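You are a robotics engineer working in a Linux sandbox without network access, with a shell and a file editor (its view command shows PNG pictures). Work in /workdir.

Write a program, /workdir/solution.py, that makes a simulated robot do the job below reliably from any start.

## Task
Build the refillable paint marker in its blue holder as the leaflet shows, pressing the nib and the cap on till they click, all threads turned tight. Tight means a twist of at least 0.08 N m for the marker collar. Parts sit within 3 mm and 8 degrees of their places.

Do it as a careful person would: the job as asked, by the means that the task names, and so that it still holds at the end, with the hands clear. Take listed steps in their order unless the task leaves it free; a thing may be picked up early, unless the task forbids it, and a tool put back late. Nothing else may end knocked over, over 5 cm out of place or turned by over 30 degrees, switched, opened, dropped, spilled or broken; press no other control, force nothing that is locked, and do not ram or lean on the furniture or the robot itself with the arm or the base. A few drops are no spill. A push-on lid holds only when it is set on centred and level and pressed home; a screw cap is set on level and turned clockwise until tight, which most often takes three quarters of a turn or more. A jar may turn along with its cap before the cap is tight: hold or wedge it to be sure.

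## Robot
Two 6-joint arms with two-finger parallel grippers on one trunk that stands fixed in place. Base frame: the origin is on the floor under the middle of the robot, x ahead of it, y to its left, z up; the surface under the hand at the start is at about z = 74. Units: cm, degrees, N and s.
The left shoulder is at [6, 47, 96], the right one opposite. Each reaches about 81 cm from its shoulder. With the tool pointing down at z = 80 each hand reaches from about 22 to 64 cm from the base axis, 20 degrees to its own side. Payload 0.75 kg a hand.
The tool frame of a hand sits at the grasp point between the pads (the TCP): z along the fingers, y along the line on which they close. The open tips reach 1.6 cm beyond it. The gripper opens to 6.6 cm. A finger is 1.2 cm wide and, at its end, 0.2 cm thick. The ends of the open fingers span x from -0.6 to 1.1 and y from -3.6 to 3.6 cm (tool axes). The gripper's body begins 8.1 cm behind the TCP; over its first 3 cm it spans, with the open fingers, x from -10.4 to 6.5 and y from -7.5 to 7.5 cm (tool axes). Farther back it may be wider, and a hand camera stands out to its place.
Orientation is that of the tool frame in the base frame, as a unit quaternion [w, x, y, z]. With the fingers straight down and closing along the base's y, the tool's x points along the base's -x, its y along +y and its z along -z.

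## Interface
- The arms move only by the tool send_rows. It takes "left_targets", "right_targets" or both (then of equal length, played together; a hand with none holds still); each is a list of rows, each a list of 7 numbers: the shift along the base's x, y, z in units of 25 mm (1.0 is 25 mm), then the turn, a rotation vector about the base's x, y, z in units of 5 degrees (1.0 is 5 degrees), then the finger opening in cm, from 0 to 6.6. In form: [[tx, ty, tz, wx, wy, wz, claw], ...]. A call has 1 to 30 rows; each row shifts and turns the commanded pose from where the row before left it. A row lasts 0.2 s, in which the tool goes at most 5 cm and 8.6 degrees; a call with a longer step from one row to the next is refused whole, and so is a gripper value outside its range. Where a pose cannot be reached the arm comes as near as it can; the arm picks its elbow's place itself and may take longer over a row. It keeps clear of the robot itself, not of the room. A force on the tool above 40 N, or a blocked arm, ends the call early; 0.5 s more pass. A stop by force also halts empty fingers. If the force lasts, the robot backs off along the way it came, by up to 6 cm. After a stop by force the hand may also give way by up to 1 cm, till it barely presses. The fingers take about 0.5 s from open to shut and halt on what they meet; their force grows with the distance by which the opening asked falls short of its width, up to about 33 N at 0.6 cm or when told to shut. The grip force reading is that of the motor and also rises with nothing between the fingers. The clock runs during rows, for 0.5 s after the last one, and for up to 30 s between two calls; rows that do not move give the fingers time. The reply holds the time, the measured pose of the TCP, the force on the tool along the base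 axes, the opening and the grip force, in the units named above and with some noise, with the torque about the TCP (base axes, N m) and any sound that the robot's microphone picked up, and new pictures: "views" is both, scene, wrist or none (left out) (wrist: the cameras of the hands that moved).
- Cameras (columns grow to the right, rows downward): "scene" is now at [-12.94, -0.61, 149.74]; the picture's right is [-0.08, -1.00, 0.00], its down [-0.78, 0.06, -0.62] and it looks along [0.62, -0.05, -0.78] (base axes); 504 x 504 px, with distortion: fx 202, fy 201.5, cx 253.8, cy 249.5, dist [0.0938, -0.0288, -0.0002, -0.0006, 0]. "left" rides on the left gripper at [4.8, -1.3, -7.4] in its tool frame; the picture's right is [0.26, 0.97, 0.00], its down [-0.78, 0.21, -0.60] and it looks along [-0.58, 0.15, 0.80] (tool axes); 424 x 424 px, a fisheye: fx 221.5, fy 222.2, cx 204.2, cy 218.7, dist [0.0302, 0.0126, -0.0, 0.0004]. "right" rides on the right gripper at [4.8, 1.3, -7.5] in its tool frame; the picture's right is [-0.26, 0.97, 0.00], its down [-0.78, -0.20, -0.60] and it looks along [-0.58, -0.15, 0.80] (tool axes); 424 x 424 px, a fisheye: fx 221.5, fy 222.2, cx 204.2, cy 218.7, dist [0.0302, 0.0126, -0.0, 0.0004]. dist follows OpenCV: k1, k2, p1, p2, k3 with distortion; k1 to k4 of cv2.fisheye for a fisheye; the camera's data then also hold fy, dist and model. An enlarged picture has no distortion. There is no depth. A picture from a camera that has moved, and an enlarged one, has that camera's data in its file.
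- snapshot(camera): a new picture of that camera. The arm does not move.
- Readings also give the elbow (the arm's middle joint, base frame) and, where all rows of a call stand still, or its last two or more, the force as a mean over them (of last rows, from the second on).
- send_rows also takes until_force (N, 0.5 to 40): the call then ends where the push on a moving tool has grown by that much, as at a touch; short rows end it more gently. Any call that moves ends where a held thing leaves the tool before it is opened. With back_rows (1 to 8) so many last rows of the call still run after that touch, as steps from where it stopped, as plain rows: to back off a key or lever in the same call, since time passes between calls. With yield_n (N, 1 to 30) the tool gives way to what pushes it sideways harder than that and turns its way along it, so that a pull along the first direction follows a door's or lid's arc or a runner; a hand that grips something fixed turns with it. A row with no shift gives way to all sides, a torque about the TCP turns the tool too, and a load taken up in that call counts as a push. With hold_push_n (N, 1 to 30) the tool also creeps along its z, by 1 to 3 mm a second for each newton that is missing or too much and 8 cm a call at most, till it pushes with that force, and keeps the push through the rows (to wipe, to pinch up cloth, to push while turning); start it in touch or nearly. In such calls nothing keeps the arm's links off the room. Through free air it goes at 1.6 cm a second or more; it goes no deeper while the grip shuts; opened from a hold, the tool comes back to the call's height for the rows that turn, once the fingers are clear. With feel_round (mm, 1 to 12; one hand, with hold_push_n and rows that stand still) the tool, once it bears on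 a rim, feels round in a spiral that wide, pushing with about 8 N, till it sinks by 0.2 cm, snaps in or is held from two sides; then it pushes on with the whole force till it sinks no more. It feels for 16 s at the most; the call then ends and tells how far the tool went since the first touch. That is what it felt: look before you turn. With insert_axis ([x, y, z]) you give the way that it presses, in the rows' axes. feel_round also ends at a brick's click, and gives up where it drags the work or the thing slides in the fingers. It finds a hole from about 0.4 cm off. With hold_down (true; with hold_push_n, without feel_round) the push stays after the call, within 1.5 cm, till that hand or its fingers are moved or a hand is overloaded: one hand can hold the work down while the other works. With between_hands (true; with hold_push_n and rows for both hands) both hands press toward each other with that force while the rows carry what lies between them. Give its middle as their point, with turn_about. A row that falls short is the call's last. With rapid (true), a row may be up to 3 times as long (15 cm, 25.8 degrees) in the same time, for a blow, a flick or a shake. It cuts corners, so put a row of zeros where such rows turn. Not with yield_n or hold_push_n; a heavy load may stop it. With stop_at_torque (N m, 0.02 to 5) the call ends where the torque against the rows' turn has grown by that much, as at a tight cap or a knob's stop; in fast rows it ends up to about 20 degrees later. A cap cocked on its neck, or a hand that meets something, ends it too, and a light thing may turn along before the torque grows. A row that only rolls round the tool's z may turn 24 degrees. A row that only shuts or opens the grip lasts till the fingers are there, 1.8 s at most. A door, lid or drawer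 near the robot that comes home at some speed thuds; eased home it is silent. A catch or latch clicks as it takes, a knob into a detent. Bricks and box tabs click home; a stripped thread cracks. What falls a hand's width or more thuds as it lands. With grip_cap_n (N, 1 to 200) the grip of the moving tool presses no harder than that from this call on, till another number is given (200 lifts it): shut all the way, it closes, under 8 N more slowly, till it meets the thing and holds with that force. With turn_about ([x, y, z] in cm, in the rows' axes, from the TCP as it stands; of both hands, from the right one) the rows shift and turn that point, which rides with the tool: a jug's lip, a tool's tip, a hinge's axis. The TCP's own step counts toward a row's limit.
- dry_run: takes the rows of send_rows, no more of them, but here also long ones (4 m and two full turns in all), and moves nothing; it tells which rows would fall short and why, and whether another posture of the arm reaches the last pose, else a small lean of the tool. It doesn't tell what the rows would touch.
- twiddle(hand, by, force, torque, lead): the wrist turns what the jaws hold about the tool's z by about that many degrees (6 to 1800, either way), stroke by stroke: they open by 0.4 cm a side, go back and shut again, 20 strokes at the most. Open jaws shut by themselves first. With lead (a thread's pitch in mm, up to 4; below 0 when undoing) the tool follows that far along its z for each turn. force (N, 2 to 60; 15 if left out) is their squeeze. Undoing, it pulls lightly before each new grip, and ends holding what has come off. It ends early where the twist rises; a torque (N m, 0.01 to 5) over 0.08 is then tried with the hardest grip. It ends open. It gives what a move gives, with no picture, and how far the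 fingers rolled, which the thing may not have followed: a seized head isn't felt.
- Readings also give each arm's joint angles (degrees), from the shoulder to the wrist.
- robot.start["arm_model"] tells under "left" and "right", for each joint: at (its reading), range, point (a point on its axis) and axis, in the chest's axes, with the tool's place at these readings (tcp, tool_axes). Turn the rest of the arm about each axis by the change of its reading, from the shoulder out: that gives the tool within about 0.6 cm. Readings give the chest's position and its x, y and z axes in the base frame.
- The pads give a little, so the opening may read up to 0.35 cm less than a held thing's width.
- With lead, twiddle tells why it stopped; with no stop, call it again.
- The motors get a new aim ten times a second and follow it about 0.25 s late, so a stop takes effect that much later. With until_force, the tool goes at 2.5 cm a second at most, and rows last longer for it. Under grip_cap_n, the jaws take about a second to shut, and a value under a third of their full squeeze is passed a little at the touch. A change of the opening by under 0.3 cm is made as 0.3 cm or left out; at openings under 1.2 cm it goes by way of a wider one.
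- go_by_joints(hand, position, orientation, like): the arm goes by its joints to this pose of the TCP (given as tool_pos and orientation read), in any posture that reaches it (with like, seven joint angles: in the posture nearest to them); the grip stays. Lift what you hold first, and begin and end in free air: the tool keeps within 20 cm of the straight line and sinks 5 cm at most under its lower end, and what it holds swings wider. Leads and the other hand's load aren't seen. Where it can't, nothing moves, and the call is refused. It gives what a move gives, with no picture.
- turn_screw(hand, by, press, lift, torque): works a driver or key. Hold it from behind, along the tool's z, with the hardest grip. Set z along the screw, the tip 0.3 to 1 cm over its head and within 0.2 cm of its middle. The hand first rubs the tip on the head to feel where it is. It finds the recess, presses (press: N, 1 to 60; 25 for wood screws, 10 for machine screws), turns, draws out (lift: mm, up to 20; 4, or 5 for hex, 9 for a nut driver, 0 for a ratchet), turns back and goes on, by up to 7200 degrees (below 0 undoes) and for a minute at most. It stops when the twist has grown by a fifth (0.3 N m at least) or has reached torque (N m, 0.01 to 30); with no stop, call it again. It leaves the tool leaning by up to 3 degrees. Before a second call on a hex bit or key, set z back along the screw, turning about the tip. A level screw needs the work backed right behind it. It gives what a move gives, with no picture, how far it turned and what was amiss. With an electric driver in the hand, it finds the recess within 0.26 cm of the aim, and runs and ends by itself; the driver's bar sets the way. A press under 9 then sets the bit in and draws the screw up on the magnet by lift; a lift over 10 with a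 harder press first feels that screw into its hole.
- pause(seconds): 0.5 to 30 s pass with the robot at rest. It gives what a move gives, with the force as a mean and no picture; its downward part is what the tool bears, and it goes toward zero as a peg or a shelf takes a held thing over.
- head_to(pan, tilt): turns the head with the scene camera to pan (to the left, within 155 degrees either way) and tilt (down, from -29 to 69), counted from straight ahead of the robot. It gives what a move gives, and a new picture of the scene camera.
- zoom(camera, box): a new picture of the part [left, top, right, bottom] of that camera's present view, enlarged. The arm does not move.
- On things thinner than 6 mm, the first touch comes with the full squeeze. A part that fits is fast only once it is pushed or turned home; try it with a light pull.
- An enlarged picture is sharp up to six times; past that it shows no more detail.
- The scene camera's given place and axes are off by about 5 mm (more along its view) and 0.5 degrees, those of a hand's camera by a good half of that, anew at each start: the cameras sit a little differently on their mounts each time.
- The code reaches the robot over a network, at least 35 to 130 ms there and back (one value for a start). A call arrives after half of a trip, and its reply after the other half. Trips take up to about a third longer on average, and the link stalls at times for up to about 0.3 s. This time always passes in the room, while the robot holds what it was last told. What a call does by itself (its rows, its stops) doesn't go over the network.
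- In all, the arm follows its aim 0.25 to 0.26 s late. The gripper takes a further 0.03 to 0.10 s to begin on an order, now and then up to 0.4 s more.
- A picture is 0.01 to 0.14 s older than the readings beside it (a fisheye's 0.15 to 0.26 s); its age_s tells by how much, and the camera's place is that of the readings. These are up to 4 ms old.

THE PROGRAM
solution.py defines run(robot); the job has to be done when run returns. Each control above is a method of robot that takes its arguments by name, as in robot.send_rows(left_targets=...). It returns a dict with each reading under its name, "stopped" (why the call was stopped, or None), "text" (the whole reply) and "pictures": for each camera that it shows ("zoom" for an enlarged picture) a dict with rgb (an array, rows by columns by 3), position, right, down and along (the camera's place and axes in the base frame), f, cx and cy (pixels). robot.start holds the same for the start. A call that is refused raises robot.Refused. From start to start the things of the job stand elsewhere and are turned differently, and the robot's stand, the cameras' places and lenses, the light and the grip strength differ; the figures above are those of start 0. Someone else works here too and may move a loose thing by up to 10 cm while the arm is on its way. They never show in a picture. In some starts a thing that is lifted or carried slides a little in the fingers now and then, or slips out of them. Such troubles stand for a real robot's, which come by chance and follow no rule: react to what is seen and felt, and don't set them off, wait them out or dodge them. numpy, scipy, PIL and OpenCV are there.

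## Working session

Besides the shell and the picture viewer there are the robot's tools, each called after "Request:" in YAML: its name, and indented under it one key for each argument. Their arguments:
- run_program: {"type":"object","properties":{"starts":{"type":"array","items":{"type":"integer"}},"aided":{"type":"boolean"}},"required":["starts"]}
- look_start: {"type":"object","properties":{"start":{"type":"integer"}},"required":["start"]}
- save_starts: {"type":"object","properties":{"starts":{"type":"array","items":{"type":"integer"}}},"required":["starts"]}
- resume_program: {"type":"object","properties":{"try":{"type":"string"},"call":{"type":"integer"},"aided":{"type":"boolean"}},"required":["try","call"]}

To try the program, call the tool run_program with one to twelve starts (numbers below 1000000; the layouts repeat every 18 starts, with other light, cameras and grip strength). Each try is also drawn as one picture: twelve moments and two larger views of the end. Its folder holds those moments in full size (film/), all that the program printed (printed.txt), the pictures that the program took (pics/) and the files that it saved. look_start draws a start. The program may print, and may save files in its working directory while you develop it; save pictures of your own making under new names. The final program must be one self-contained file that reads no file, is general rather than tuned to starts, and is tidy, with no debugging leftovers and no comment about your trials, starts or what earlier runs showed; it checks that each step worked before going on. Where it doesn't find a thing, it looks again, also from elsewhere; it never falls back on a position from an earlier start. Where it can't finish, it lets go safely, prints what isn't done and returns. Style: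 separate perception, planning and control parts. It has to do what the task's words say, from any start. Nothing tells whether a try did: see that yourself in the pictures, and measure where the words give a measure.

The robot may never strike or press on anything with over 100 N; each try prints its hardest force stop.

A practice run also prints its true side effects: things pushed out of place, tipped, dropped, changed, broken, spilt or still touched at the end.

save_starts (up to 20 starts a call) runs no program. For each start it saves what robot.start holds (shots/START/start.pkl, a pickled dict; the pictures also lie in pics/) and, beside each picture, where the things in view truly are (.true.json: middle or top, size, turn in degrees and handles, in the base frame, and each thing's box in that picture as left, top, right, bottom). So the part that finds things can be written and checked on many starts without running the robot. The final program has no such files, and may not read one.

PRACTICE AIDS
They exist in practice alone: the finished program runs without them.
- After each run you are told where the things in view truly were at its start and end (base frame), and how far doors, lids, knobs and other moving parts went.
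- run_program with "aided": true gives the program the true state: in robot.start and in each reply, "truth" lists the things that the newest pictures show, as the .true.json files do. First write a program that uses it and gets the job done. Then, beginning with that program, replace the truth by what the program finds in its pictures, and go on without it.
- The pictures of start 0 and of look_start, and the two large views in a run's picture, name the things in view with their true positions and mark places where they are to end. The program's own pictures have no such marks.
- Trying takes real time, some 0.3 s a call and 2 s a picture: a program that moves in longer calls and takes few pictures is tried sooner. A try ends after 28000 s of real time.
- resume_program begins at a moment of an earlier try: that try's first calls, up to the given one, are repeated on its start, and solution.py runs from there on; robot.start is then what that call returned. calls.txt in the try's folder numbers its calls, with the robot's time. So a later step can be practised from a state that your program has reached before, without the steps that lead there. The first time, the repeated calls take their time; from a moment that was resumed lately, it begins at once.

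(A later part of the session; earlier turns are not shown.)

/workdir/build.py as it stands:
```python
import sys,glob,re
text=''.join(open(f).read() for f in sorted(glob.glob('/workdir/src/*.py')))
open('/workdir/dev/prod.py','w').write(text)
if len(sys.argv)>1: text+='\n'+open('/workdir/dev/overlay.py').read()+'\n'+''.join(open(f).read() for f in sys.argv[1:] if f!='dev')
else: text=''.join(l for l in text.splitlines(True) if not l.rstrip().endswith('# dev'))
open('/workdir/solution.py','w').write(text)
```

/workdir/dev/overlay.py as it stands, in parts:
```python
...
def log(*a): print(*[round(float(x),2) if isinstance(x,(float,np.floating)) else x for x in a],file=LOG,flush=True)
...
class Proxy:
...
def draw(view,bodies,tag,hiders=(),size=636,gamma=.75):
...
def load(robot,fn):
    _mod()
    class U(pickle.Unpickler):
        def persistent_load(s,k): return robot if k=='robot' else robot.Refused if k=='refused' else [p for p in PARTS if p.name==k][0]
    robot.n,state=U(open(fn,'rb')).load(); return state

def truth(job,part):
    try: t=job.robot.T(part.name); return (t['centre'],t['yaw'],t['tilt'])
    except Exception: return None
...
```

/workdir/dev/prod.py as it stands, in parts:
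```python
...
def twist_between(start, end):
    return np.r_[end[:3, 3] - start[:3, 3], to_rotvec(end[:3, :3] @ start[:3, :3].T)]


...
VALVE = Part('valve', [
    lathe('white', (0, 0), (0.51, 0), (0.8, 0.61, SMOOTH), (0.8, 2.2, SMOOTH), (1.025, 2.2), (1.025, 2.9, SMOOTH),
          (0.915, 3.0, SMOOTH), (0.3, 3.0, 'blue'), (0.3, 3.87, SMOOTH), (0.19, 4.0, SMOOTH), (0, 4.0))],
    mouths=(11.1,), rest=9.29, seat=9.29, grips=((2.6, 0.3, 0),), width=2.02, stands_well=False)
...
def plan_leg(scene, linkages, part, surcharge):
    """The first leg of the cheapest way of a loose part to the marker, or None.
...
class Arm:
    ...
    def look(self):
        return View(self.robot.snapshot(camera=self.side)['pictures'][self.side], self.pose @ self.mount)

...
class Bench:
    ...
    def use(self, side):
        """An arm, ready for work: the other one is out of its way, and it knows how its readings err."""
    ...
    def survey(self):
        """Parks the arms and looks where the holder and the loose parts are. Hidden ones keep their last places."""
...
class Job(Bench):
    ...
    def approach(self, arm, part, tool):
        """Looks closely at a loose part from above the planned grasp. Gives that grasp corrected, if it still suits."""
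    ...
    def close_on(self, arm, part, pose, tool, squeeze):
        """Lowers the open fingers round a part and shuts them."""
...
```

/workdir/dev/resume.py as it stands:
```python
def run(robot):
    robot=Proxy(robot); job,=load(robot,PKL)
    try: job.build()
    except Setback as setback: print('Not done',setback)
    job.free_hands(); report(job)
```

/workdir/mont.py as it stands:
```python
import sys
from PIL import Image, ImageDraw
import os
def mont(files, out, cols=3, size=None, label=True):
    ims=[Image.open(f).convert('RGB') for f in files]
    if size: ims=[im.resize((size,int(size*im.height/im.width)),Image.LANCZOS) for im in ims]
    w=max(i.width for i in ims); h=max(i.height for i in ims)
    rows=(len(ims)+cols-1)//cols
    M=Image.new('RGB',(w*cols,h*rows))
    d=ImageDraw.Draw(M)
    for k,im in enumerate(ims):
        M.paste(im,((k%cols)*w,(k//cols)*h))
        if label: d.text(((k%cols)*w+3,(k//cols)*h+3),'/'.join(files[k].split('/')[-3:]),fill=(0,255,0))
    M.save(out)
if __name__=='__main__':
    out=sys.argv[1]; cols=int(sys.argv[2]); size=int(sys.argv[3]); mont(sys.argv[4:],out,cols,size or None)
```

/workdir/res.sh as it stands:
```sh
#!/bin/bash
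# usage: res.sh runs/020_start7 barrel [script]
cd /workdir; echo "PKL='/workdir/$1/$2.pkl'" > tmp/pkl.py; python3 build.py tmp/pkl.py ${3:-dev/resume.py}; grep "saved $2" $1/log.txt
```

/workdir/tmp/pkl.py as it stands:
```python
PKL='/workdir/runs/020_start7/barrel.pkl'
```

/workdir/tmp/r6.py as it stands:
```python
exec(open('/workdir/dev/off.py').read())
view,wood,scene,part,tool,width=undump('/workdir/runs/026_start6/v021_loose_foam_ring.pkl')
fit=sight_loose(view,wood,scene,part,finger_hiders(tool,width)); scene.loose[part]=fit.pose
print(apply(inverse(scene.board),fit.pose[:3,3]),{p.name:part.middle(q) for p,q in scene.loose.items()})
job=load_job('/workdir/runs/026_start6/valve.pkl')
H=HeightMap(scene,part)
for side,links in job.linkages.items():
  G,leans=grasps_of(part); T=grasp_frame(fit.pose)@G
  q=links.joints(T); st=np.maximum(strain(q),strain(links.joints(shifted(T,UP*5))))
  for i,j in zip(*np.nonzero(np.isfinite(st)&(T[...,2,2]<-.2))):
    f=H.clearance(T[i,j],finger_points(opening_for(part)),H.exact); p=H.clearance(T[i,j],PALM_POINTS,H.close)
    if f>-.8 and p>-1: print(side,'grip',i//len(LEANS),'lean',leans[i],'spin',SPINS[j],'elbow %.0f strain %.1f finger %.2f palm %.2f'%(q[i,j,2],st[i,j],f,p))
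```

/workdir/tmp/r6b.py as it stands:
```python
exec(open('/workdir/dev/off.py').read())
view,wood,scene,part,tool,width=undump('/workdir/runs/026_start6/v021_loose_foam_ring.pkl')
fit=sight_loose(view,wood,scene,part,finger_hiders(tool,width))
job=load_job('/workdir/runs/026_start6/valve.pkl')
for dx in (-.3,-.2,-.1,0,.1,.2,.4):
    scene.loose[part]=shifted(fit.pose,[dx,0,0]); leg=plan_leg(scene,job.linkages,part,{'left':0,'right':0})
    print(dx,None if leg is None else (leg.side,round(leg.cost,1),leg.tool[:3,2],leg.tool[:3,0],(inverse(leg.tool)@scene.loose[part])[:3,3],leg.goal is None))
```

Request:
run_program:
  starts: [23,24,26,28,30,31,32,33,34,35]
  aided: true

```text
start 23: the program ran to its end; ended at 569 s after 353 calls; force stops 0; side effects: none; picture: runs/028_start23/film.png
truly, at the start (base frame, cm): marker barrel middle [32.1, 19.9, 80.1], turned -126.0 degrees; mixing ball middle [32.5, 31.5, 76.8], turned 90.0 degrees; marker valve middle [45.0, 5.6, 77.2], turned 86.0 degrees; foam ring middle [38.7, 5.4, 75.6], turned 78.0 degrees; marker collar middle [35.9, 13.4, 77.4], turned 147.0 degrees; felt nib middle [35.8, 0.3, 76.8], turned 100.0 degrees; broad marker cap middle [50.0, 7.3, 78.0], turned 128.0 degrees; marker holder middle [44.5, 17.5, 77.1], turned -90.0 degrees; marker parts board middle [39.5, 17.5, 75.8], turned -90.0 degrees; marker leaflet middle [67.2, 21.5, 87.3], turned -81.0 degrees
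truly, at the end (base frame, cm): marker barrel middle [44.5, 17.6, 81.7], turned -90.0 degrees; marker collar middle [44.5, 17.6, 87.6], turned 137.0 degrees; broad marker cap middle [44.5, 17.6, 89.7], turned 117.0 degrees; marker parts board middle [39.5, 17.5, 75.8], turned -90.0 degrees; marker holder middle [44.5, 17.5, 77.1], turned -90.0 degrees
done 7 calls 353 real 1078 setbacks 1 rims 1

start 24: the program ran to its end; ended at 209 s after 133 calls; force stops 0; side effects: none; picture: runs/028_start24/film.png
truly, at the start (base frame, cm): marker barrel middle [38.1, 6.0, 80.1], turned -49.0 degrees; mixing ball middle [32.5, 6.5, 76.8], turned 90.0 degrees; marker valve middle [36.4, 0.7, 77.2], turned 130.0 degrees; foam ring middle [53.5, 2.9, 74.4], turned -74.0 degrees; marker collar middle [35.1, -3.5, 77.4], turned 93.0 degrees; felt nib middle [37.5, -14.7, 76.8], turned 126.0 degrees; broad marker cap middle [45.3, 2.0, 78.0], turned -70.0 degrees; marker parts board middle [39.5, -7.5, 75.8], turned -90.0 degrees; marker holder middle [44.5, -7.5, 77.1], turned -90.0 degrees; marker leaflet middle [69.6, 2.7, 87.3], turned -95.0 degrees
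truly, at the end (base frame, cm): marker barrel middle [44.5, -7.5, 81.7], turned -90.0 degrees; marker valve middle [44.5, -7.5, 86.5], turned 118.0 degrees; foam ring middle [53.5, 2.9, 74.4], turned -74.0 degrees; marker collar middle [35.1, -3.5, 77.4], turned 93.0 degrees; felt nib middle [37.5, -14.7, 76.8], turned 126.0 degrees; broad marker cap middle [45.3, 2.0, 78.0], turned -70.0 degrees; small green gouache pot middle [40.0, 65.2, 76.0], turned -81.0 degrees; small lemon gouache pot middle [46.6, 65.2, 76.0], turned -90.0 degrees; small gold gouache pot middle [40.0, 71.8, 76.0], turned -90.0 degrees
Not done: foam ring, collar, nib, cap (the foam ring is out of reach).
done 3 calls 133 real 468 setbacks 6 rims 0

start 26: the program ran to its end; ended at 561 s after 348 calls; force stops 0; side effects: none; picture: runs/028_start26/film.png
truly, at the start (base frame, cm): marker barrel middle [36.3, 21.6, 80.1], turned 24.0 degrees; mixing ball middle [32.5, 26.5, 76.8], turned 90.0 degrees; marker valve middle [34.3, 9.2, 77.2], turned -54.0 degrees; foam ring middle [44.5, 30.8, 75.6], turned -12.0 degrees; marker collar middle [57.5, -3.9, 75.3], turned -75.0 degrees; felt nib middle [53.1, 6.3, 75.6], turned -155.0 degrees; broad marker cap middle [45.5, -0.3, 78.0], turned 54.0 degrees; marker holder middle [44.5, 12.5, 77.1], turned -90.0 degrees; marker parts board middle [39.5, 12.5, 75.8], turned -90.0 degrees
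truly, at the end (base frame, cm): marker barrel middle [44.5, 12.5, 81.7], turned 28.0 degrees; marker collar middle [44.5, 12.5, 87.6], turned -8.0 degrees; broad marker cap middle [44.5, 12.5, 89.7], turned 63.0 degrees
done 7 calls 348 real 1110 setbacks 0 rims 0

start 28: the program ran to its end; ended at 536 s after 343 calls; force stops 0; side effects: none; picture: runs/028_start28/film.png
truly, at the start (base frame, cm): marker barrel middle [35.9, -1.2, 80.1], turned 1.0 degrees; mixing ball middle [32.5, 21.5, 76.8], turned 90.0 degrees; marker valve middle [52.4, 8.7, 77.2], turned 151.0 degrees; foam ring middle [29.8, -3.0, 75.6], turned 101.0 degrees; marker collar middle [50.5, 24.3, 77.4], turned 120.0 degrees; felt nib middle [32.5, 2.2, 76.8], turned 59.0 degrees; broad marker cap middle [35.3, 12.7, 78.0], turned -53.0 degrees; marker parts board middle [39.5, 7.5, 75.8], turned -90.0 degrees; marker holder middle [44.5, 7.5, 77.1], turned -90.0 degrees; marker leaflet middle [72.7, 7.7, 87.3], turned -103.0 degrees
truly, at the end (base frame, cm): marker barrel middle [44.5, 7.5, 81.7], turned 30.0 degrees; marker collar middle [44.5, 7.5, 87.6], turned 102.0 degrees; broad marker cap middle [44.5, 7.5, 89.7], turned -44.0 degrees
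done 7 calls 343 real 1131 setbacks 0 rims 0

start 30: the program ran to its end; ended at 565 s after 369 calls; force stops 0; side effects: none; picture: runs/028_start30/film.png
truly, at the start (base frame, cm): marker barrel middle [35.8, 27.6, 80.1], turned -163.0 degrees; mixing ball middle [37.5, 21.5, 76.8], turned 90.0 degrees; marker valve middle [58.4, 24.3, 76.0], turned 124.0 degrees; marker collar middle [43.8, -1.8, 77.4], turned 18.0 degrees; broad marker cap middle [35.1, -16.5, 76.8], turned -77.0 degrees; marker parts board middle [44.5, 7.5, 75.8], turned -90.0 degrees; marker holder middle [49.5, 7.5, 77.1], turned -90.0 degrees
truly, at the end (base frame, cm): marker barrel middle [49.5, 7.5, 81.7], turned 150.0 degrees; marker collar middle [49.5, 7.5, 87.6], turned 29.0 degrees; broad marker cap middle [49.5, 7.5, 89.7], turned -68.0 degrees
done 7 calls 369 real 1165 setbacks 0 rims 3

start 31: the program ran to its end; ended at 532 s after 323 calls; force stops 0; side effects: none; picture: runs/028_start31/film.png
truly, at the start (base frame, cm): marker barrel middle [29.6, 22.8, 80.1], turned -110.0 degrees; mixing ball middle [27.5, 16.5, 76.8], turned 90.0 degrees; marker valve middle [27.7, 11.7, 77.2], turned -103.0 degrees; foam ring middle [35.9, -7.3, 75.6], turned 100.0 degrees; marker collar middle [43.8, -14.2, 77.4], turned 50.0 degrees; felt nib middle [35.1, 13.2, 76.8], turned -91.0 degrees; broad marker cap middle [44.8, -23.4, 75.5], turned -3.0 degrees; marker holder middle [39.5, 2.5, 77.1], turned -90.0 degrees; marker parts board middle [34.5, 2.5, 75.8], turned -90.0 degrees; marker leaflet middle [64.1, 14.0, 87.3], turned -101.0 degrees
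truly, at the end (base frame, cm): marker barrel middle [39.5, 2.5, 81.7], turned -93.0 degrees; marker collar middle [39.5, 2.5, 87.6], turned 97.0 degrees; felt nib middle [39.5, 2.5, 90.2], turned -99.0 degrees; broad marker cap middle [39.5, 2.5, 89.7], turned 136.0 degrees; small green gouache pot middle [35.0, 75.2, 76.0], turned -81.0 degrees; small lemon gouache pot middle [41.6, 75.2, 76.0], turned -90.0 degrees
done 7 calls 323 real 1095 setbacks 0 rims 0

start 32: the program ran to its end; ended at 565 s after 336 calls; force stops 0; side effects: none; picture: runs/028_start32/film.png
truly, at the start (base frame, cm): marker barrel middle [30.8, 38.3, 75.4], turned -86.0 degrees; mixing ball middle [27.5, 21.5, 76.8], turned 90.0 degrees; marker valve middle [47.3, 22.4, 77.2], turned -100.0 degrees; foam ring middle [29.3, 10.9, 75.6], turned -123.0 degrees; marker collar middle [26.8, -11.4, 77.4], turned 2.0 degrees; felt nib middle [48.7, -7.9, 75.6], turned -76.0 degrees; broad marker cap middle [28.6, 6.4, 78.0], turned -134.0 degrees; marker holder middle [39.5, 7.5, 77.1], turned -90.0 degrees; marker parts board middle [34.5, 7.5, 75.8], turned -90.0 degrees; marker leaflet middle [61.6, 5.2, 87.3], turned -90.0 degrees
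truly, at the end (base frame, cm): marker barrel middle [39.5, 7.5, 81.7], turned 28.0 degrees; marker collar middle [39.5, 7.5, 87.6], turned 103.0 degrees; broad marker cap middle [39.5, 7.5, 89.7], turned -125.0 degrees
done 7 calls 336 real 1164 setbacks 0 rims 2

start 33: the program ran to its end; ended at 522 s after 327 calls; force stops 0; side effects: none; picture: runs/028_start33/film.png
truly, at the start (base frame, cm): marker barrel middle [48.7, 32.4, 80.1], turned 132.0 degrees; mixing ball middle [32.5, 26.5, 76.8], turned 90.0 degrees; marker valve middle [55.4, 23.8, 75.0], turned 98.0 degrees; foam ring middle [40.2, 2.0, 75.6], turned 44.0 degrees; marker collar middle [37.3, -2.1, 77.4], turned -157.0 degrees; felt nib middle [29.8, 20.7, 76.8], turned -172.0 degrees; broad marker cap middle [30.3, 15.0, 78.0], turned -33.0 degrees; marker parts board middle [39.5, 12.5, 75.8], turned -90.0 degrees; marker holder middle [44.5, 12.5, 77.1], turned -90.0 degrees
truly, at the end (base frame, cm): marker barrel middle [44.5, 12.5, 81.7], turned 90.0 degrees; marker collar middle [44.5, 12.5, 87.6], turned -137.0 degrees; broad marker cap middle [44.5, 12.5, 89.7], turned -27.0 degrees
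done 7 calls 327 real 1069 setbacks 0 rims 1

start 34: the program ran to its end; ended at 549 s after 342 calls; force stops 0; side effects: none; picture: runs/028_start34/film.png
truly, at the start (base frame, cm): marker barrel middle [31.8, 2.0, 80.1], turned -95.0 degrees; mixing ball middle [32.5, 21.5, 76.8], turned 90.0 degrees; marker valve middle [29.2, 25.2, 77.2], turned 143.0 degrees; foam ring middle [46.0, -2.6, 75.6], turned -44.0 degrees; marker collar middle [36.6, 20.4, 77.4], turned -51.0 degrees; felt nib middle [52.1, 5.2, 76.8], turned -113.0 degrees; broad marker cap middle [47.2, -17.8, 75.5], turned -180.0 degrees; marker holder middle [44.5, 7.5, 77.1], turned -90.0 degrees; marker parts board middle [39.5, 7.5, 75.8], turned -90.0 degrees; marker leaflet middle [74.7, 10.6, 87.3], turned -86.0 degrees
truly, at the end (base frame, cm): marker barrel middle [44.5, 7.5, 81.7], turned -91.0 degrees; marker collar middle [44.5, 7.5, 87.6], turned -52.0 degrees; broad marker cap middle [44.5, 7.5, 89.7], turned 6.0 degrees
done 7 calls 342 real 1085 setbacks 0 rims 0

start 35: the program ran to its end; ended at 532 s after 337 calls; force stops 0; side effects: none; picture: runs/028_start35/film.png
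truly, at the start (base frame, cm): marker barrel middle [51.9, 23.5, 80.1], turned -156.0 degrees; mixing ball middle [32.5, 16.5, 76.8], turned 90.0 degrees; marker valve middle [40.2, 26.0, 76.0], turned -82.0 degrees; foam ring middle [46.6, -12.2, 75.6], turned 95.0 degrees; marker collar middle [36.3, -2.6, 77.4], turned -178.0 degrees; felt nib middle [47.7, -6.7, 76.8], turned 82.0 degrees; broad marker cap middle [30.6, -13.9, 78.0], turned 13.0 degrees; marker parts board middle [39.5, 2.5, 75.8], turned -90.0 degrees; marker holder middle [44.5, 2.5, 77.1], turned -90.0 degrees
truly, at the end (base frame, cm): marker barrel middle [44.5, 2.5, 81.7], turned -152.0 degrees; marker collar middle [44.5, 2.5, 87.6], turned 171.0 degrees; broad marker cap middle [44.5, 2.5, 89.7], turned 32.0 degrees; small green gouache pot middle [40.0, 75.2, 76.0], turned -81.0 degrees
done 7 calls 337 real 1088 setbacks 0 rims 0
```

```bash
cd /workdir
grep -H "SETBACK" runs/028*/log.txt; sed -n '/DONE valve/,$p' runs/028_start24/log.txt | cut -c1-200 | head -24; grep -B25 -A3 SETBACK runs/028_start23/log.txt | cut -c1-200
```

```text
runs/028_start23/log.txt:SETBACK valve the fingers missed the valve
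runs/028_start24/log.txt:SETBACK foam ring the foam ring is out of reach
runs/028_start24/log.txt:SETBACK foam ring the foam ring is out of reach
runs/028_start24/log.txt:SETBACK foam ring the foam ring is out of reach
runs/028_start24/log.txt:SETBACK foam ring the foam ring is out of reach
runs/028_start24/log.txt:SETBACK foam ring the foam ring is out of reach
runs/028_start24/log.txt:SETBACK foam ring the foam ring is out of reach
DONE valve 101
saved valve 101
holder 0.8 [ 0.08 -0.03  0.    0.    0.    0.21]
  found cap 0.69 (array([45.76,  2.55, 77.97]), array([-0.,  0.,  1.]))
  found foam ring 0.39 (array([53.98,  3.49, 74.44]), array([0.03, 0.  , 1.  ]))
  found collar 0.52 (array([35.51, -3.01, 77.44]), array([ 0., -0.,  1.]))
  found nib 0.52 (array([ 37.91, -14.24,  76.84]), array([0.  , 0.01, 1.  ]))
LEG foam ring left 16.19 lean 21.49 (array([30.86,  0.99, 75.19]), array([0., 0., 1.]))
loc left 0.82 [-0.1   0.11  0.29 -2.59 -1.29  0.53] [0.05 0.06 0.04 0.17 0.19 0.15]
loc left 0.75 [ 0.02 -0.05 -0.19  0.29 -0.37  0.23] [0.07 0.05 0.04 0.12 0.25 0.16]
loc left 0.78 [ 0.17  0.06  0.17  0.34 -0.18  0.36] [0.04 0.07 0.05 0.2  0.13 0.15]
loc left 0.59 [ 0.06 -0.08 -0.15  0.21  0.28  0.2 ] [0.03 0.08 0.13 0.26 0.28 0.13]
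  ways [(1.94, 0.84)]
  gap -0.14 [0.   0.   0.03 0.55 0.57 9.14]
loose foam ring 0.84 [-0.11 -0.08 -0.05] [0.03 0.02 1.  ] above floor -0.07
SETBACK foam ring the foam ring is out of reach
holder 0.8 [ 0.09 -0.03  0.    0.    0.    0.29]
  found cap 0.71 (array([45.76,  2.54, 77.97]), array([-0.01,  0.  ,  1.  ]))
  found foam ring 0.37 (array([53.98,  3.49, 74.44]), array([0.01, 0.  , 1.  ]))
  found collar 0.53 (array([35.51, -3.01, 77.44]), array([0., 0., 1.]))
  found nib 0.5 (array([ 37.91, -14.24,  76.84]), array([0.01, 0.02, 1.  ]))
SETBACK foam ring the foam ring is out of reach
holder 0.81 [ 0.08 -0.03  0.    0.    0.    0.08]
  found cap 0.66 (array([45.76,  2.54, 77.97]), array([-0.  ,  0.01,  1.  ]))
loose ball 0.69 [-0.02  0.02 -0.  ] [-0.  0.  1.] above floor 0.0
  at grasp [ 0.06 -0.01  0.   -0.29 -0.13  0.18]
  width 1.06 12.3
loc left 0.75 [-0.04 -0.02  0.04 -0.08 -0.23 -0.16] [0.04 0.03 0.05 0.12 0.18 0.17]
marker 0.74 [-0.01  0.04  0.   -0.02 -0.01  0.09] [0.01 0.01 0.03 0.06 0.07 0.46]
held ball 0.89 1.06 [ 0.05  0.02 -0.12  0.06 -0.04 -0.01] [0.03 0.02 0.04 3.27 3.8  3.  ]
  ball at [-0.08  0.03 11.4 ]
  # 55 send_rows None |  {'heard': 'thud'}
ball truth ([44.3, 17.4, 77.8], 17.0, 22)
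bore 0.31
DONE ball 58
saved ball 58
holder 0.75 [ 0.06  0.01 -0.   -0.    0.   -0.09]
  found cap 0.69 (array([48.53,  7.86, 76.54]), array([-0.01,  0.  ,  1.  ]))
  found foam ring 0.5 (array([37.16,  5.9 , 74.2 ]), array([0.01, 0.  , 1.  ]))
  found valve 0.69 (array([43.5 ,  6.14, 75.75]), array([-0.02, -0.  ,  1.  ]))
  found collar 0.56 (array([34.32, 13.9 , 76.01]), array([-0.,  0.,  1.]))
  found nib 0.6 (array([34.23,  0.77, 75.4 ]), array([-0.01, -0.  ,  1.  ]))
LEG valve left 0.51 lean 19.54 None
loc left 0.78 [ 0.09 -0.04 -0.08  0.47 -0.01  0.13] [0.03 0.04 0.03 0.21 0.15 0.14]
  ways [(2.12, 0.96), (1.22, 0.5)]
  gap 0.11 [0.01 0.01 0.02 0.12 0.12 9.99]
loose valve 0.96 [-0.08 -0.05  0.06] [-0.  0.  1.] above floor 0.05
  at grasp [ 0.04  0.07 -0.21  0.16 -0.06  0.13]
  width 0.0 25.8
SETBACK valve the fingers missed the valve
holder 0.75 [ 0.06  0.01 -0.   -0.    0.   -0.06]
  found cap 0.69 (array([48.53,  7.86, 76.54]), array([-0.01,  0.  ,  1.  ]))
  found foam ring 0.47 (array([37.16,  5.9 , 74.2 ]), array([0.01, 0.01, 1.  ]))
```

```bash
cd /workdir && grep -A14 SETBACK runs/028_start23/log.txt | cut -c1-200; export OMP_NUM_THREADS=1; f=$(ls runs/028_start24/v*loose_foam*); sed -i "s|/workdir/runs/026_start6/v021_loose_foam_ring.pkl|/workdir/$f|; s|026_start6|028_start24|" tmp/r6.py tmp/r6b.py; python3 tmp/r6.py; python3 tmp/r6b.py
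```

```text
SETBACK valve the fingers missed the valve
holder 0.75 [ 0.06  0.01 -0.   -0.    0.   -0.06]
  found cap 0.69 (array([48.53,  7.86, 76.54]), array([-0.01,  0.  ,  1.  ]))
  found foam ring 0.47 (array([37.16,  5.9 , 74.2 ]), array([0.01, 0.01, 1.  ]))
  found valve 0.37 (array([35.75, 10.79, 74.76]), array([ 0.85, -0.53,  0.01]))
  found collar 0.55 (array([34.3 , 13.92, 76.01]), array([0., 0., 1.]))
  found nib 0.6 (array([34.24,  0.78, 75.4 ]), array([-0.01, -0.  ,  1.  ]))
LEG valve left 7.9 lean 70.0 None
loc left 0.83 [-0.04  0.   -0.14 -0.01  0.11 -0.02] [0.03 0.03 0.02 0.07 0.12 0.12]
  ways [(2.24, 0.99), (0.36, 0.24)]
  gap 0.12 [0.   0.   0.02 3.25 2.32 0.6 ]
loose valve 0.99 [ 0.01 -0.05  0.03] [ 0.81 -0.57  0.15] above floor 0.06
  at grasp [-0.09 -0.03 -0.08  0.04  0.12 -0.25]
  width 1.91 33.3
loc left 0.8 [-0.02 -0.04 -0.03  0.26 -0.21 -0.24] [0.03 0.05 0.03 0.09 0.15 0.18]
[ 9.   10.33 -1.25] {'cap': array([45.77,  2.54, 75.63]), 'foam ring': array([53.86,  3.41, 74.39]), 'collar': array([35.51, -3.01, 75.64]), 'nib': array([ 37.9 , -14.25,  75.64])}
left grip 0 lean -30.0 spin 170.0 elbow 57 strain 1.0 finger -0.54 palm -0.38
left grip 0 lean -30.0 spin 180.0 elbow 50 strain 0.9 finger -0.54 palm -0.38
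left grip 0 lean -20.0 spin 160.0 elbow 46 strain 1.6 finger -0.77 palm 1.09
left grip 0 lean -20.0 spin 170.0 elbow 42 strain 1.8 finger -0.36 palm 1.09
left grip 0 lean 20.0 spin 340.0 elbow 42 strain 0.6 finger -0.77 palm -0.95
left grip 1 lean -30.0 spin 180.0 elbow 51 strain 0.9 finger -0.59 palm -0.44
left grip 1 lean -20.0 spin 170.0 elbow 43 strain 1.6 finger -0.78 palm 1.08
left grip 1 lean 20.0 spin 330.0 elbow 43 strain 0.5 finger -0.57 palm 1.85
left grip 1 lean 20.0 spin 340.0 elbow 41 strain 0.8 finger -0.16 palm -0.75
left grip 2 lean -30.0 spin 160.0 elbow 61 strain 1.2 finger -0.29 palm 0.04
left grip 2 lean -30.0 spin 170.0 elbow 56 strain 1.0 finger -0.29 palm -0.14
left grip 2 lean -30.0 spin 180.0 elbow 49 strain 1.0 finger 0.12 palm -0.14
left grip 2 lean -20.0 spin 150.0 elbow 47 strain 1.8 finger -0.57 palm 1.61
left grip 2 lean -20.0 spin 160.0 elbow 45 strain 1.7 finger -0.16 palm 1.29
left grip 2 lean -20.0 spin 170.0 elbow 40 strain 1.9 finger -0.16 palm 0.79
-0.3 None
-0.2 ('left', np.float64(26.4), array([ 0.34, -0.06, -0.94]), array([ 0.93, -0.16,  0.34]), array([-0.16,  0.  ,  1.92]), False)
-0.1 ('left', np.float64(26.4), array([ 0.34, -0.06, -0.94]), array([ 0.93, -0.16,  0.34]), array([-0.16,  0.  ,  1.92]), False)
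0 ('left', np.float64(26.5), array([ 0.34, -0.06, -0.94]), array([ 0.93, -0.16,  0.34]), array([-0.16,  0.  ,  1.92]), False)
0.1 ('left', np.float64(26.2), array([ 0.34, -0.06, -0.94]), array([ 0.93, -0.16,  0.34]), array([0.16, 0.  , 1.83]), False)
0.2 ('left', np.float64(26.0), array([ 0.47, -0.17, -0.87]), array([ 0.81, -0.3 ,  0.5 ]), array([-0.25,  0.  ,  1.88]), False)
0.4 ('left', np.float64(14.4), array([ 0.32, -0.12, -0.94]), array([ 0.88, -0.32,  0.34]), array([-0.16,  0.  ,  1.92]), False)
```

```bash
cd /workdir && sed -n 58,76p runs/028_start23/calls.txt | cut -c1-260; ls runs/028_start23/pics | sed -n 20,45p | tr '\n' ' '; ls runs/028_start23/d0[01]*; cat runs/028_start23/printed.txt | tail -5
```

```text
58 86.4 s zoom
59 90.6 s send_rows
60 90.8 s zoom
61 90.9 s zoom
62 91.0 s zoom
63 97.4 s send_rows
64 97.5 s snapshot
65 97.8 s zoom
66 99.6 s send_rows
67 101.0 s send_rows
68 102.3 s send_rows
69 104.1 s send_rows
70 105.4 s send_rows
71 106.6 s send_rows
72 107.9 s send_rows
73 109.2 s send_rows
74 110.2 s send_rows
75 112.1 s send_rows
76 113.1 s send_rows
015_left.png 017_left.json 017_left.png 018_zoom.json 018_zoom.png 027_left.json 027_left.png 028_zoom.json 028_zoom.png 029_zoom.json 029_zoom.png 039_zoom.json 039_zoom.png 043_zoom.json 043_zoom.png 047_zoom.json 047_zoom.png 048_zoom.json 048_zoom.png 049_zoom.json 049_zoom.png 052_left.json 052_left.png 053_zoom.json 053_zoom.png 061_left.json runs/028_start23/d001_survey.jpg
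runs/028_start23/d002_loose_barrel.jpg
runs/028_start23/d003_hover_barrel.jpg
runs/028_start23/d004_down_barrel.jpg
runs/028_start23/d005_fitted_barrel.jpg
runs/028_start23/d006_survey.jpg
runs/028_start23/d007_loose_ball.jpg
runs/028_start23/d008_hover_ball.jpg
runs/028_start23/d009_bore.jpg
runs/028_start23/d010_survey.jpg
runs/028_start23/d011_loose_valve.jpg
runs/028_start23/d012_survey.jpg
runs/028_start23/d013_loose_valve.jpg
runs/028_start23/d014_hover_valve.jpg
runs/028_start23/d015_down_valve.jpg
runs/028_start23/d016_fitted_valve.jpg
runs/028_start23/d017_survey.jpg
runs/028_start23/d018_loose_foam_ring.jpg
runs/028_start23/d019_hover_foam_ring.jpg
done 7 calls 353 real 1078 setbacks 1 rims 1
```

```bash
cd /workdir && cat > dev/e8.py <<'EOF'
def run(robot):
    robot=Proxy(robot); job,=load(robot,PKL); job.survey(); part=VALVE
    leg=plan_leg(job.scene,job.linkages,part,job.surcharges); arm=job.use(leg.side); tool=job.approach(arm,part,leg.tool)
    send=arm.send
    def spy(aims,**o):
        send(aims,**o); v=arm.look(); draw(v,[],'spy',size=424); log('spy',twist_between(tool,arm.pose)[:3],arm.width,truth(job,part))
    arm.send=spy
    try: job.close_on(arm,part,job.scene.loose[part],tool,200)
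    except Setback as s: log(s)
EOF
./res.sh runs/028_start23 ball dev/e8.py
```

```text
saved ball 58
```

Request:
resume_program:
  try: "028_start23"
  call: 58
  aided: true

```text
start 23: the program ran to its end; ended at 106 s after 17 calls; force stops 0; side effects: none; picture: runs/029_start23/film.png
truly, at the start (base frame, cm): marker barrel middle [32.1, 19.9, 80.1], turned -126.0 degrees; mixing ball middle [32.5, 31.5, 76.8], turned 90.0 degrees; marker valve middle [45.0, 5.6, 77.2], turned 86.0 degrees; foam ring middle [38.7, 5.4, 75.6], turned 78.0 degrees; marker collar middle [35.9, 13.4, 77.4], turned 147.0 degrees; felt nib middle [35.8, 0.3, 76.8], turned 100.0 degrees; broad marker cap middle [50.0, 7.3, 78.0], turned 128.0 degrees; marker holder middle [44.5, 17.5, 77.1], turned -90.0 degrees; marker parts board middle [39.5, 17.5, 75.8], turned -90.0 degrees; marker leaflet middle [67.2, 21.5, 87.3], turned -81.0 degrees
truly, at the end (base frame, cm): marker barrel middle [44.5, 17.5, 81.7], turned -89.0 degrees; marker valve middle [37.4, 10.3, 76.2], turned 66.0 degrees; foam ring middle [38.7, 5.4, 75.6], turned 78.0 degrees; marker collar middle [35.9, 13.4, 77.4], turned 147.0 degrees; felt nib middle [35.8, 0.3, 76.8], turned 100.0 degrees; broad marker cap middle [50.0, 7.3, 78.0], turned 128.0 degrees; marker holder middle [44.5, 17.5, 77.1], turned -90.0 degrees; marker parts board middle [39.5, 17.5, 75.8], turned -90.0 degrees; marker leaflet middle [67.2, 21.5, 87.3], turned -81.0 degrees
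```

```bash
cd /workdir && cat runs/029_start23/log.txt | cut -c1-200; python3 mont.py tmp/m.png 4 424 $(ls runs/029_start23/d*spy* | head -4)
```

```text
holder 0.76 [ 0.06  0.01 -0.   -0.    0.    0.15]
  found cap 0.7 (array([48.53,  7.86, 76.54]), array([-0.01,  0.  ,  1.  ]))
  found foam ring 0.49 (array([37.16,  5.9 , 74.2 ]), array([0.01, 0.  , 1.  ]))
  found valve 0.68 (array([43.5 ,  6.14, 75.75]), array([-0.02, -0.  ,  1.  ]))
  found collar 0.57 (array([34.32, 13.9 , 76.01]), array([-0.,  0.,  1.]))
  found nib 0.6 (array([34.23,  0.77, 75.4 ]), array([-0.01, -0.  ,  1.  ]))
loc left 0.77 [ 0.11 -0.03 -0.09  0.44 -0.    0.21] [0.04 0.04 0.03 0.22 0.16 0.15]
  ways [(2.13, 0.94), (1.22, 0.49)]
  gap 0.13 [0.01 0.01 0.02 0.12 0.13 9.99]
loose valve 0.94 [-0.08 -0.05  0.07] [-0.  0.  1.] above floor 0.06
spy [-0.06  0.23  2.3 ] 3.08 ([37.4, 10.3, 76.2], 66.0, 82)
spy [-0.05  0.01  2.28] 3.08 ([37.4, 10.3, 76.2], 66.0, 82)
spy [0.05 0.01 0.05] 3.08 ([37.4, 10.3, 76.2], 66.0, 82)
  at grasp [ 0.05  0.01  0.05 -0.12  0.02  0.12]
spy [ 0.08  0.12 -0.12] 0.0 ([37.4, 10.3, 76.2], 66.0, 82)
  width 0.0 25.1
spy [-0.01  0.05 -0.13] 3.1 ([37.4, 10.3, 76.2], 66.0, 82)
the fingers missed the valve
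```

View /workdir/tmp/m.png

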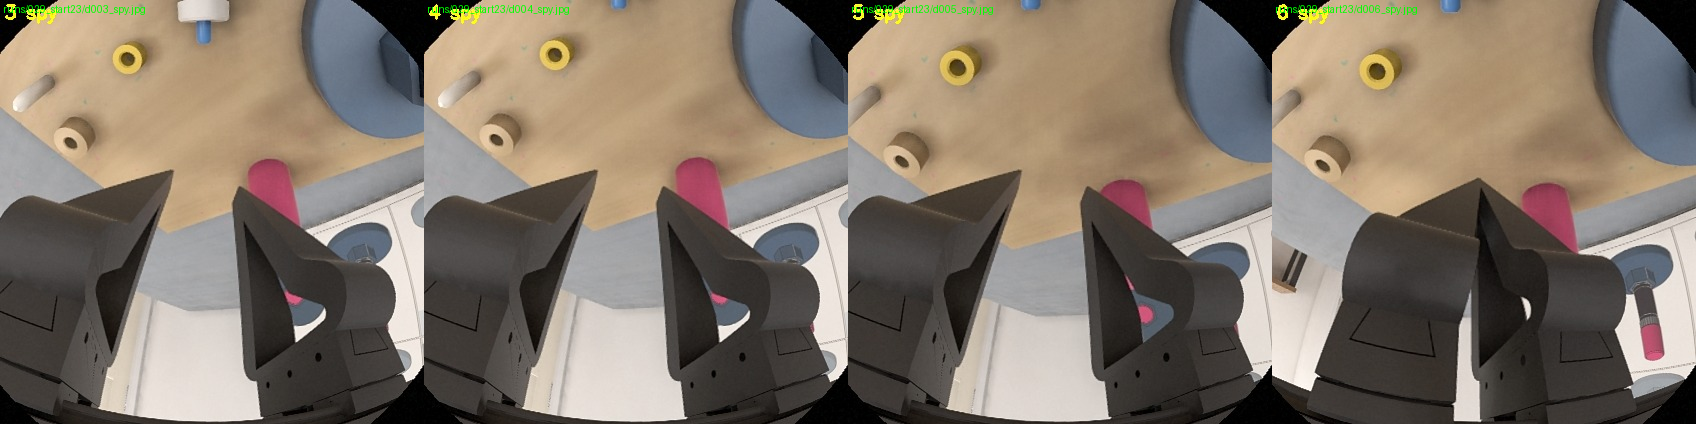

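```bash
cd /workdir && ls && wc -l src/* && cat build.py
```

```text
brief.sh
build.py
dev
mont.py
pics
res.sh
runs
shots
solution.py
src
start0
tmp
   115 src/00_geometry.py
   379 src/10_models.py
   227 src/20_perception.py
   248 src/25_survey.py
   105 src/27_closeup.py
   267 src/30_planning.py
   227 src/40_control.py
   494 src/50_job.py
  2062 total
import sys,glob,re
text=''.join(open(f).read() for f in sorted(glob.glob('/workdir/src/*.py')))
open('/workdir/dev/prod.py','w').write(text)
if len(sys.argv)>1: text+='\n'+open('/workdir/dev/overlay.py').read()+'\n'+''.join(open(f).read() for f in sys.argv[1:] if f!='dev')
else: text=''.join(l for l in text.splitlines(True) if not l.rstrip().endswith('# dev'))
open('/workdir/solution.py','w').write(text)
```

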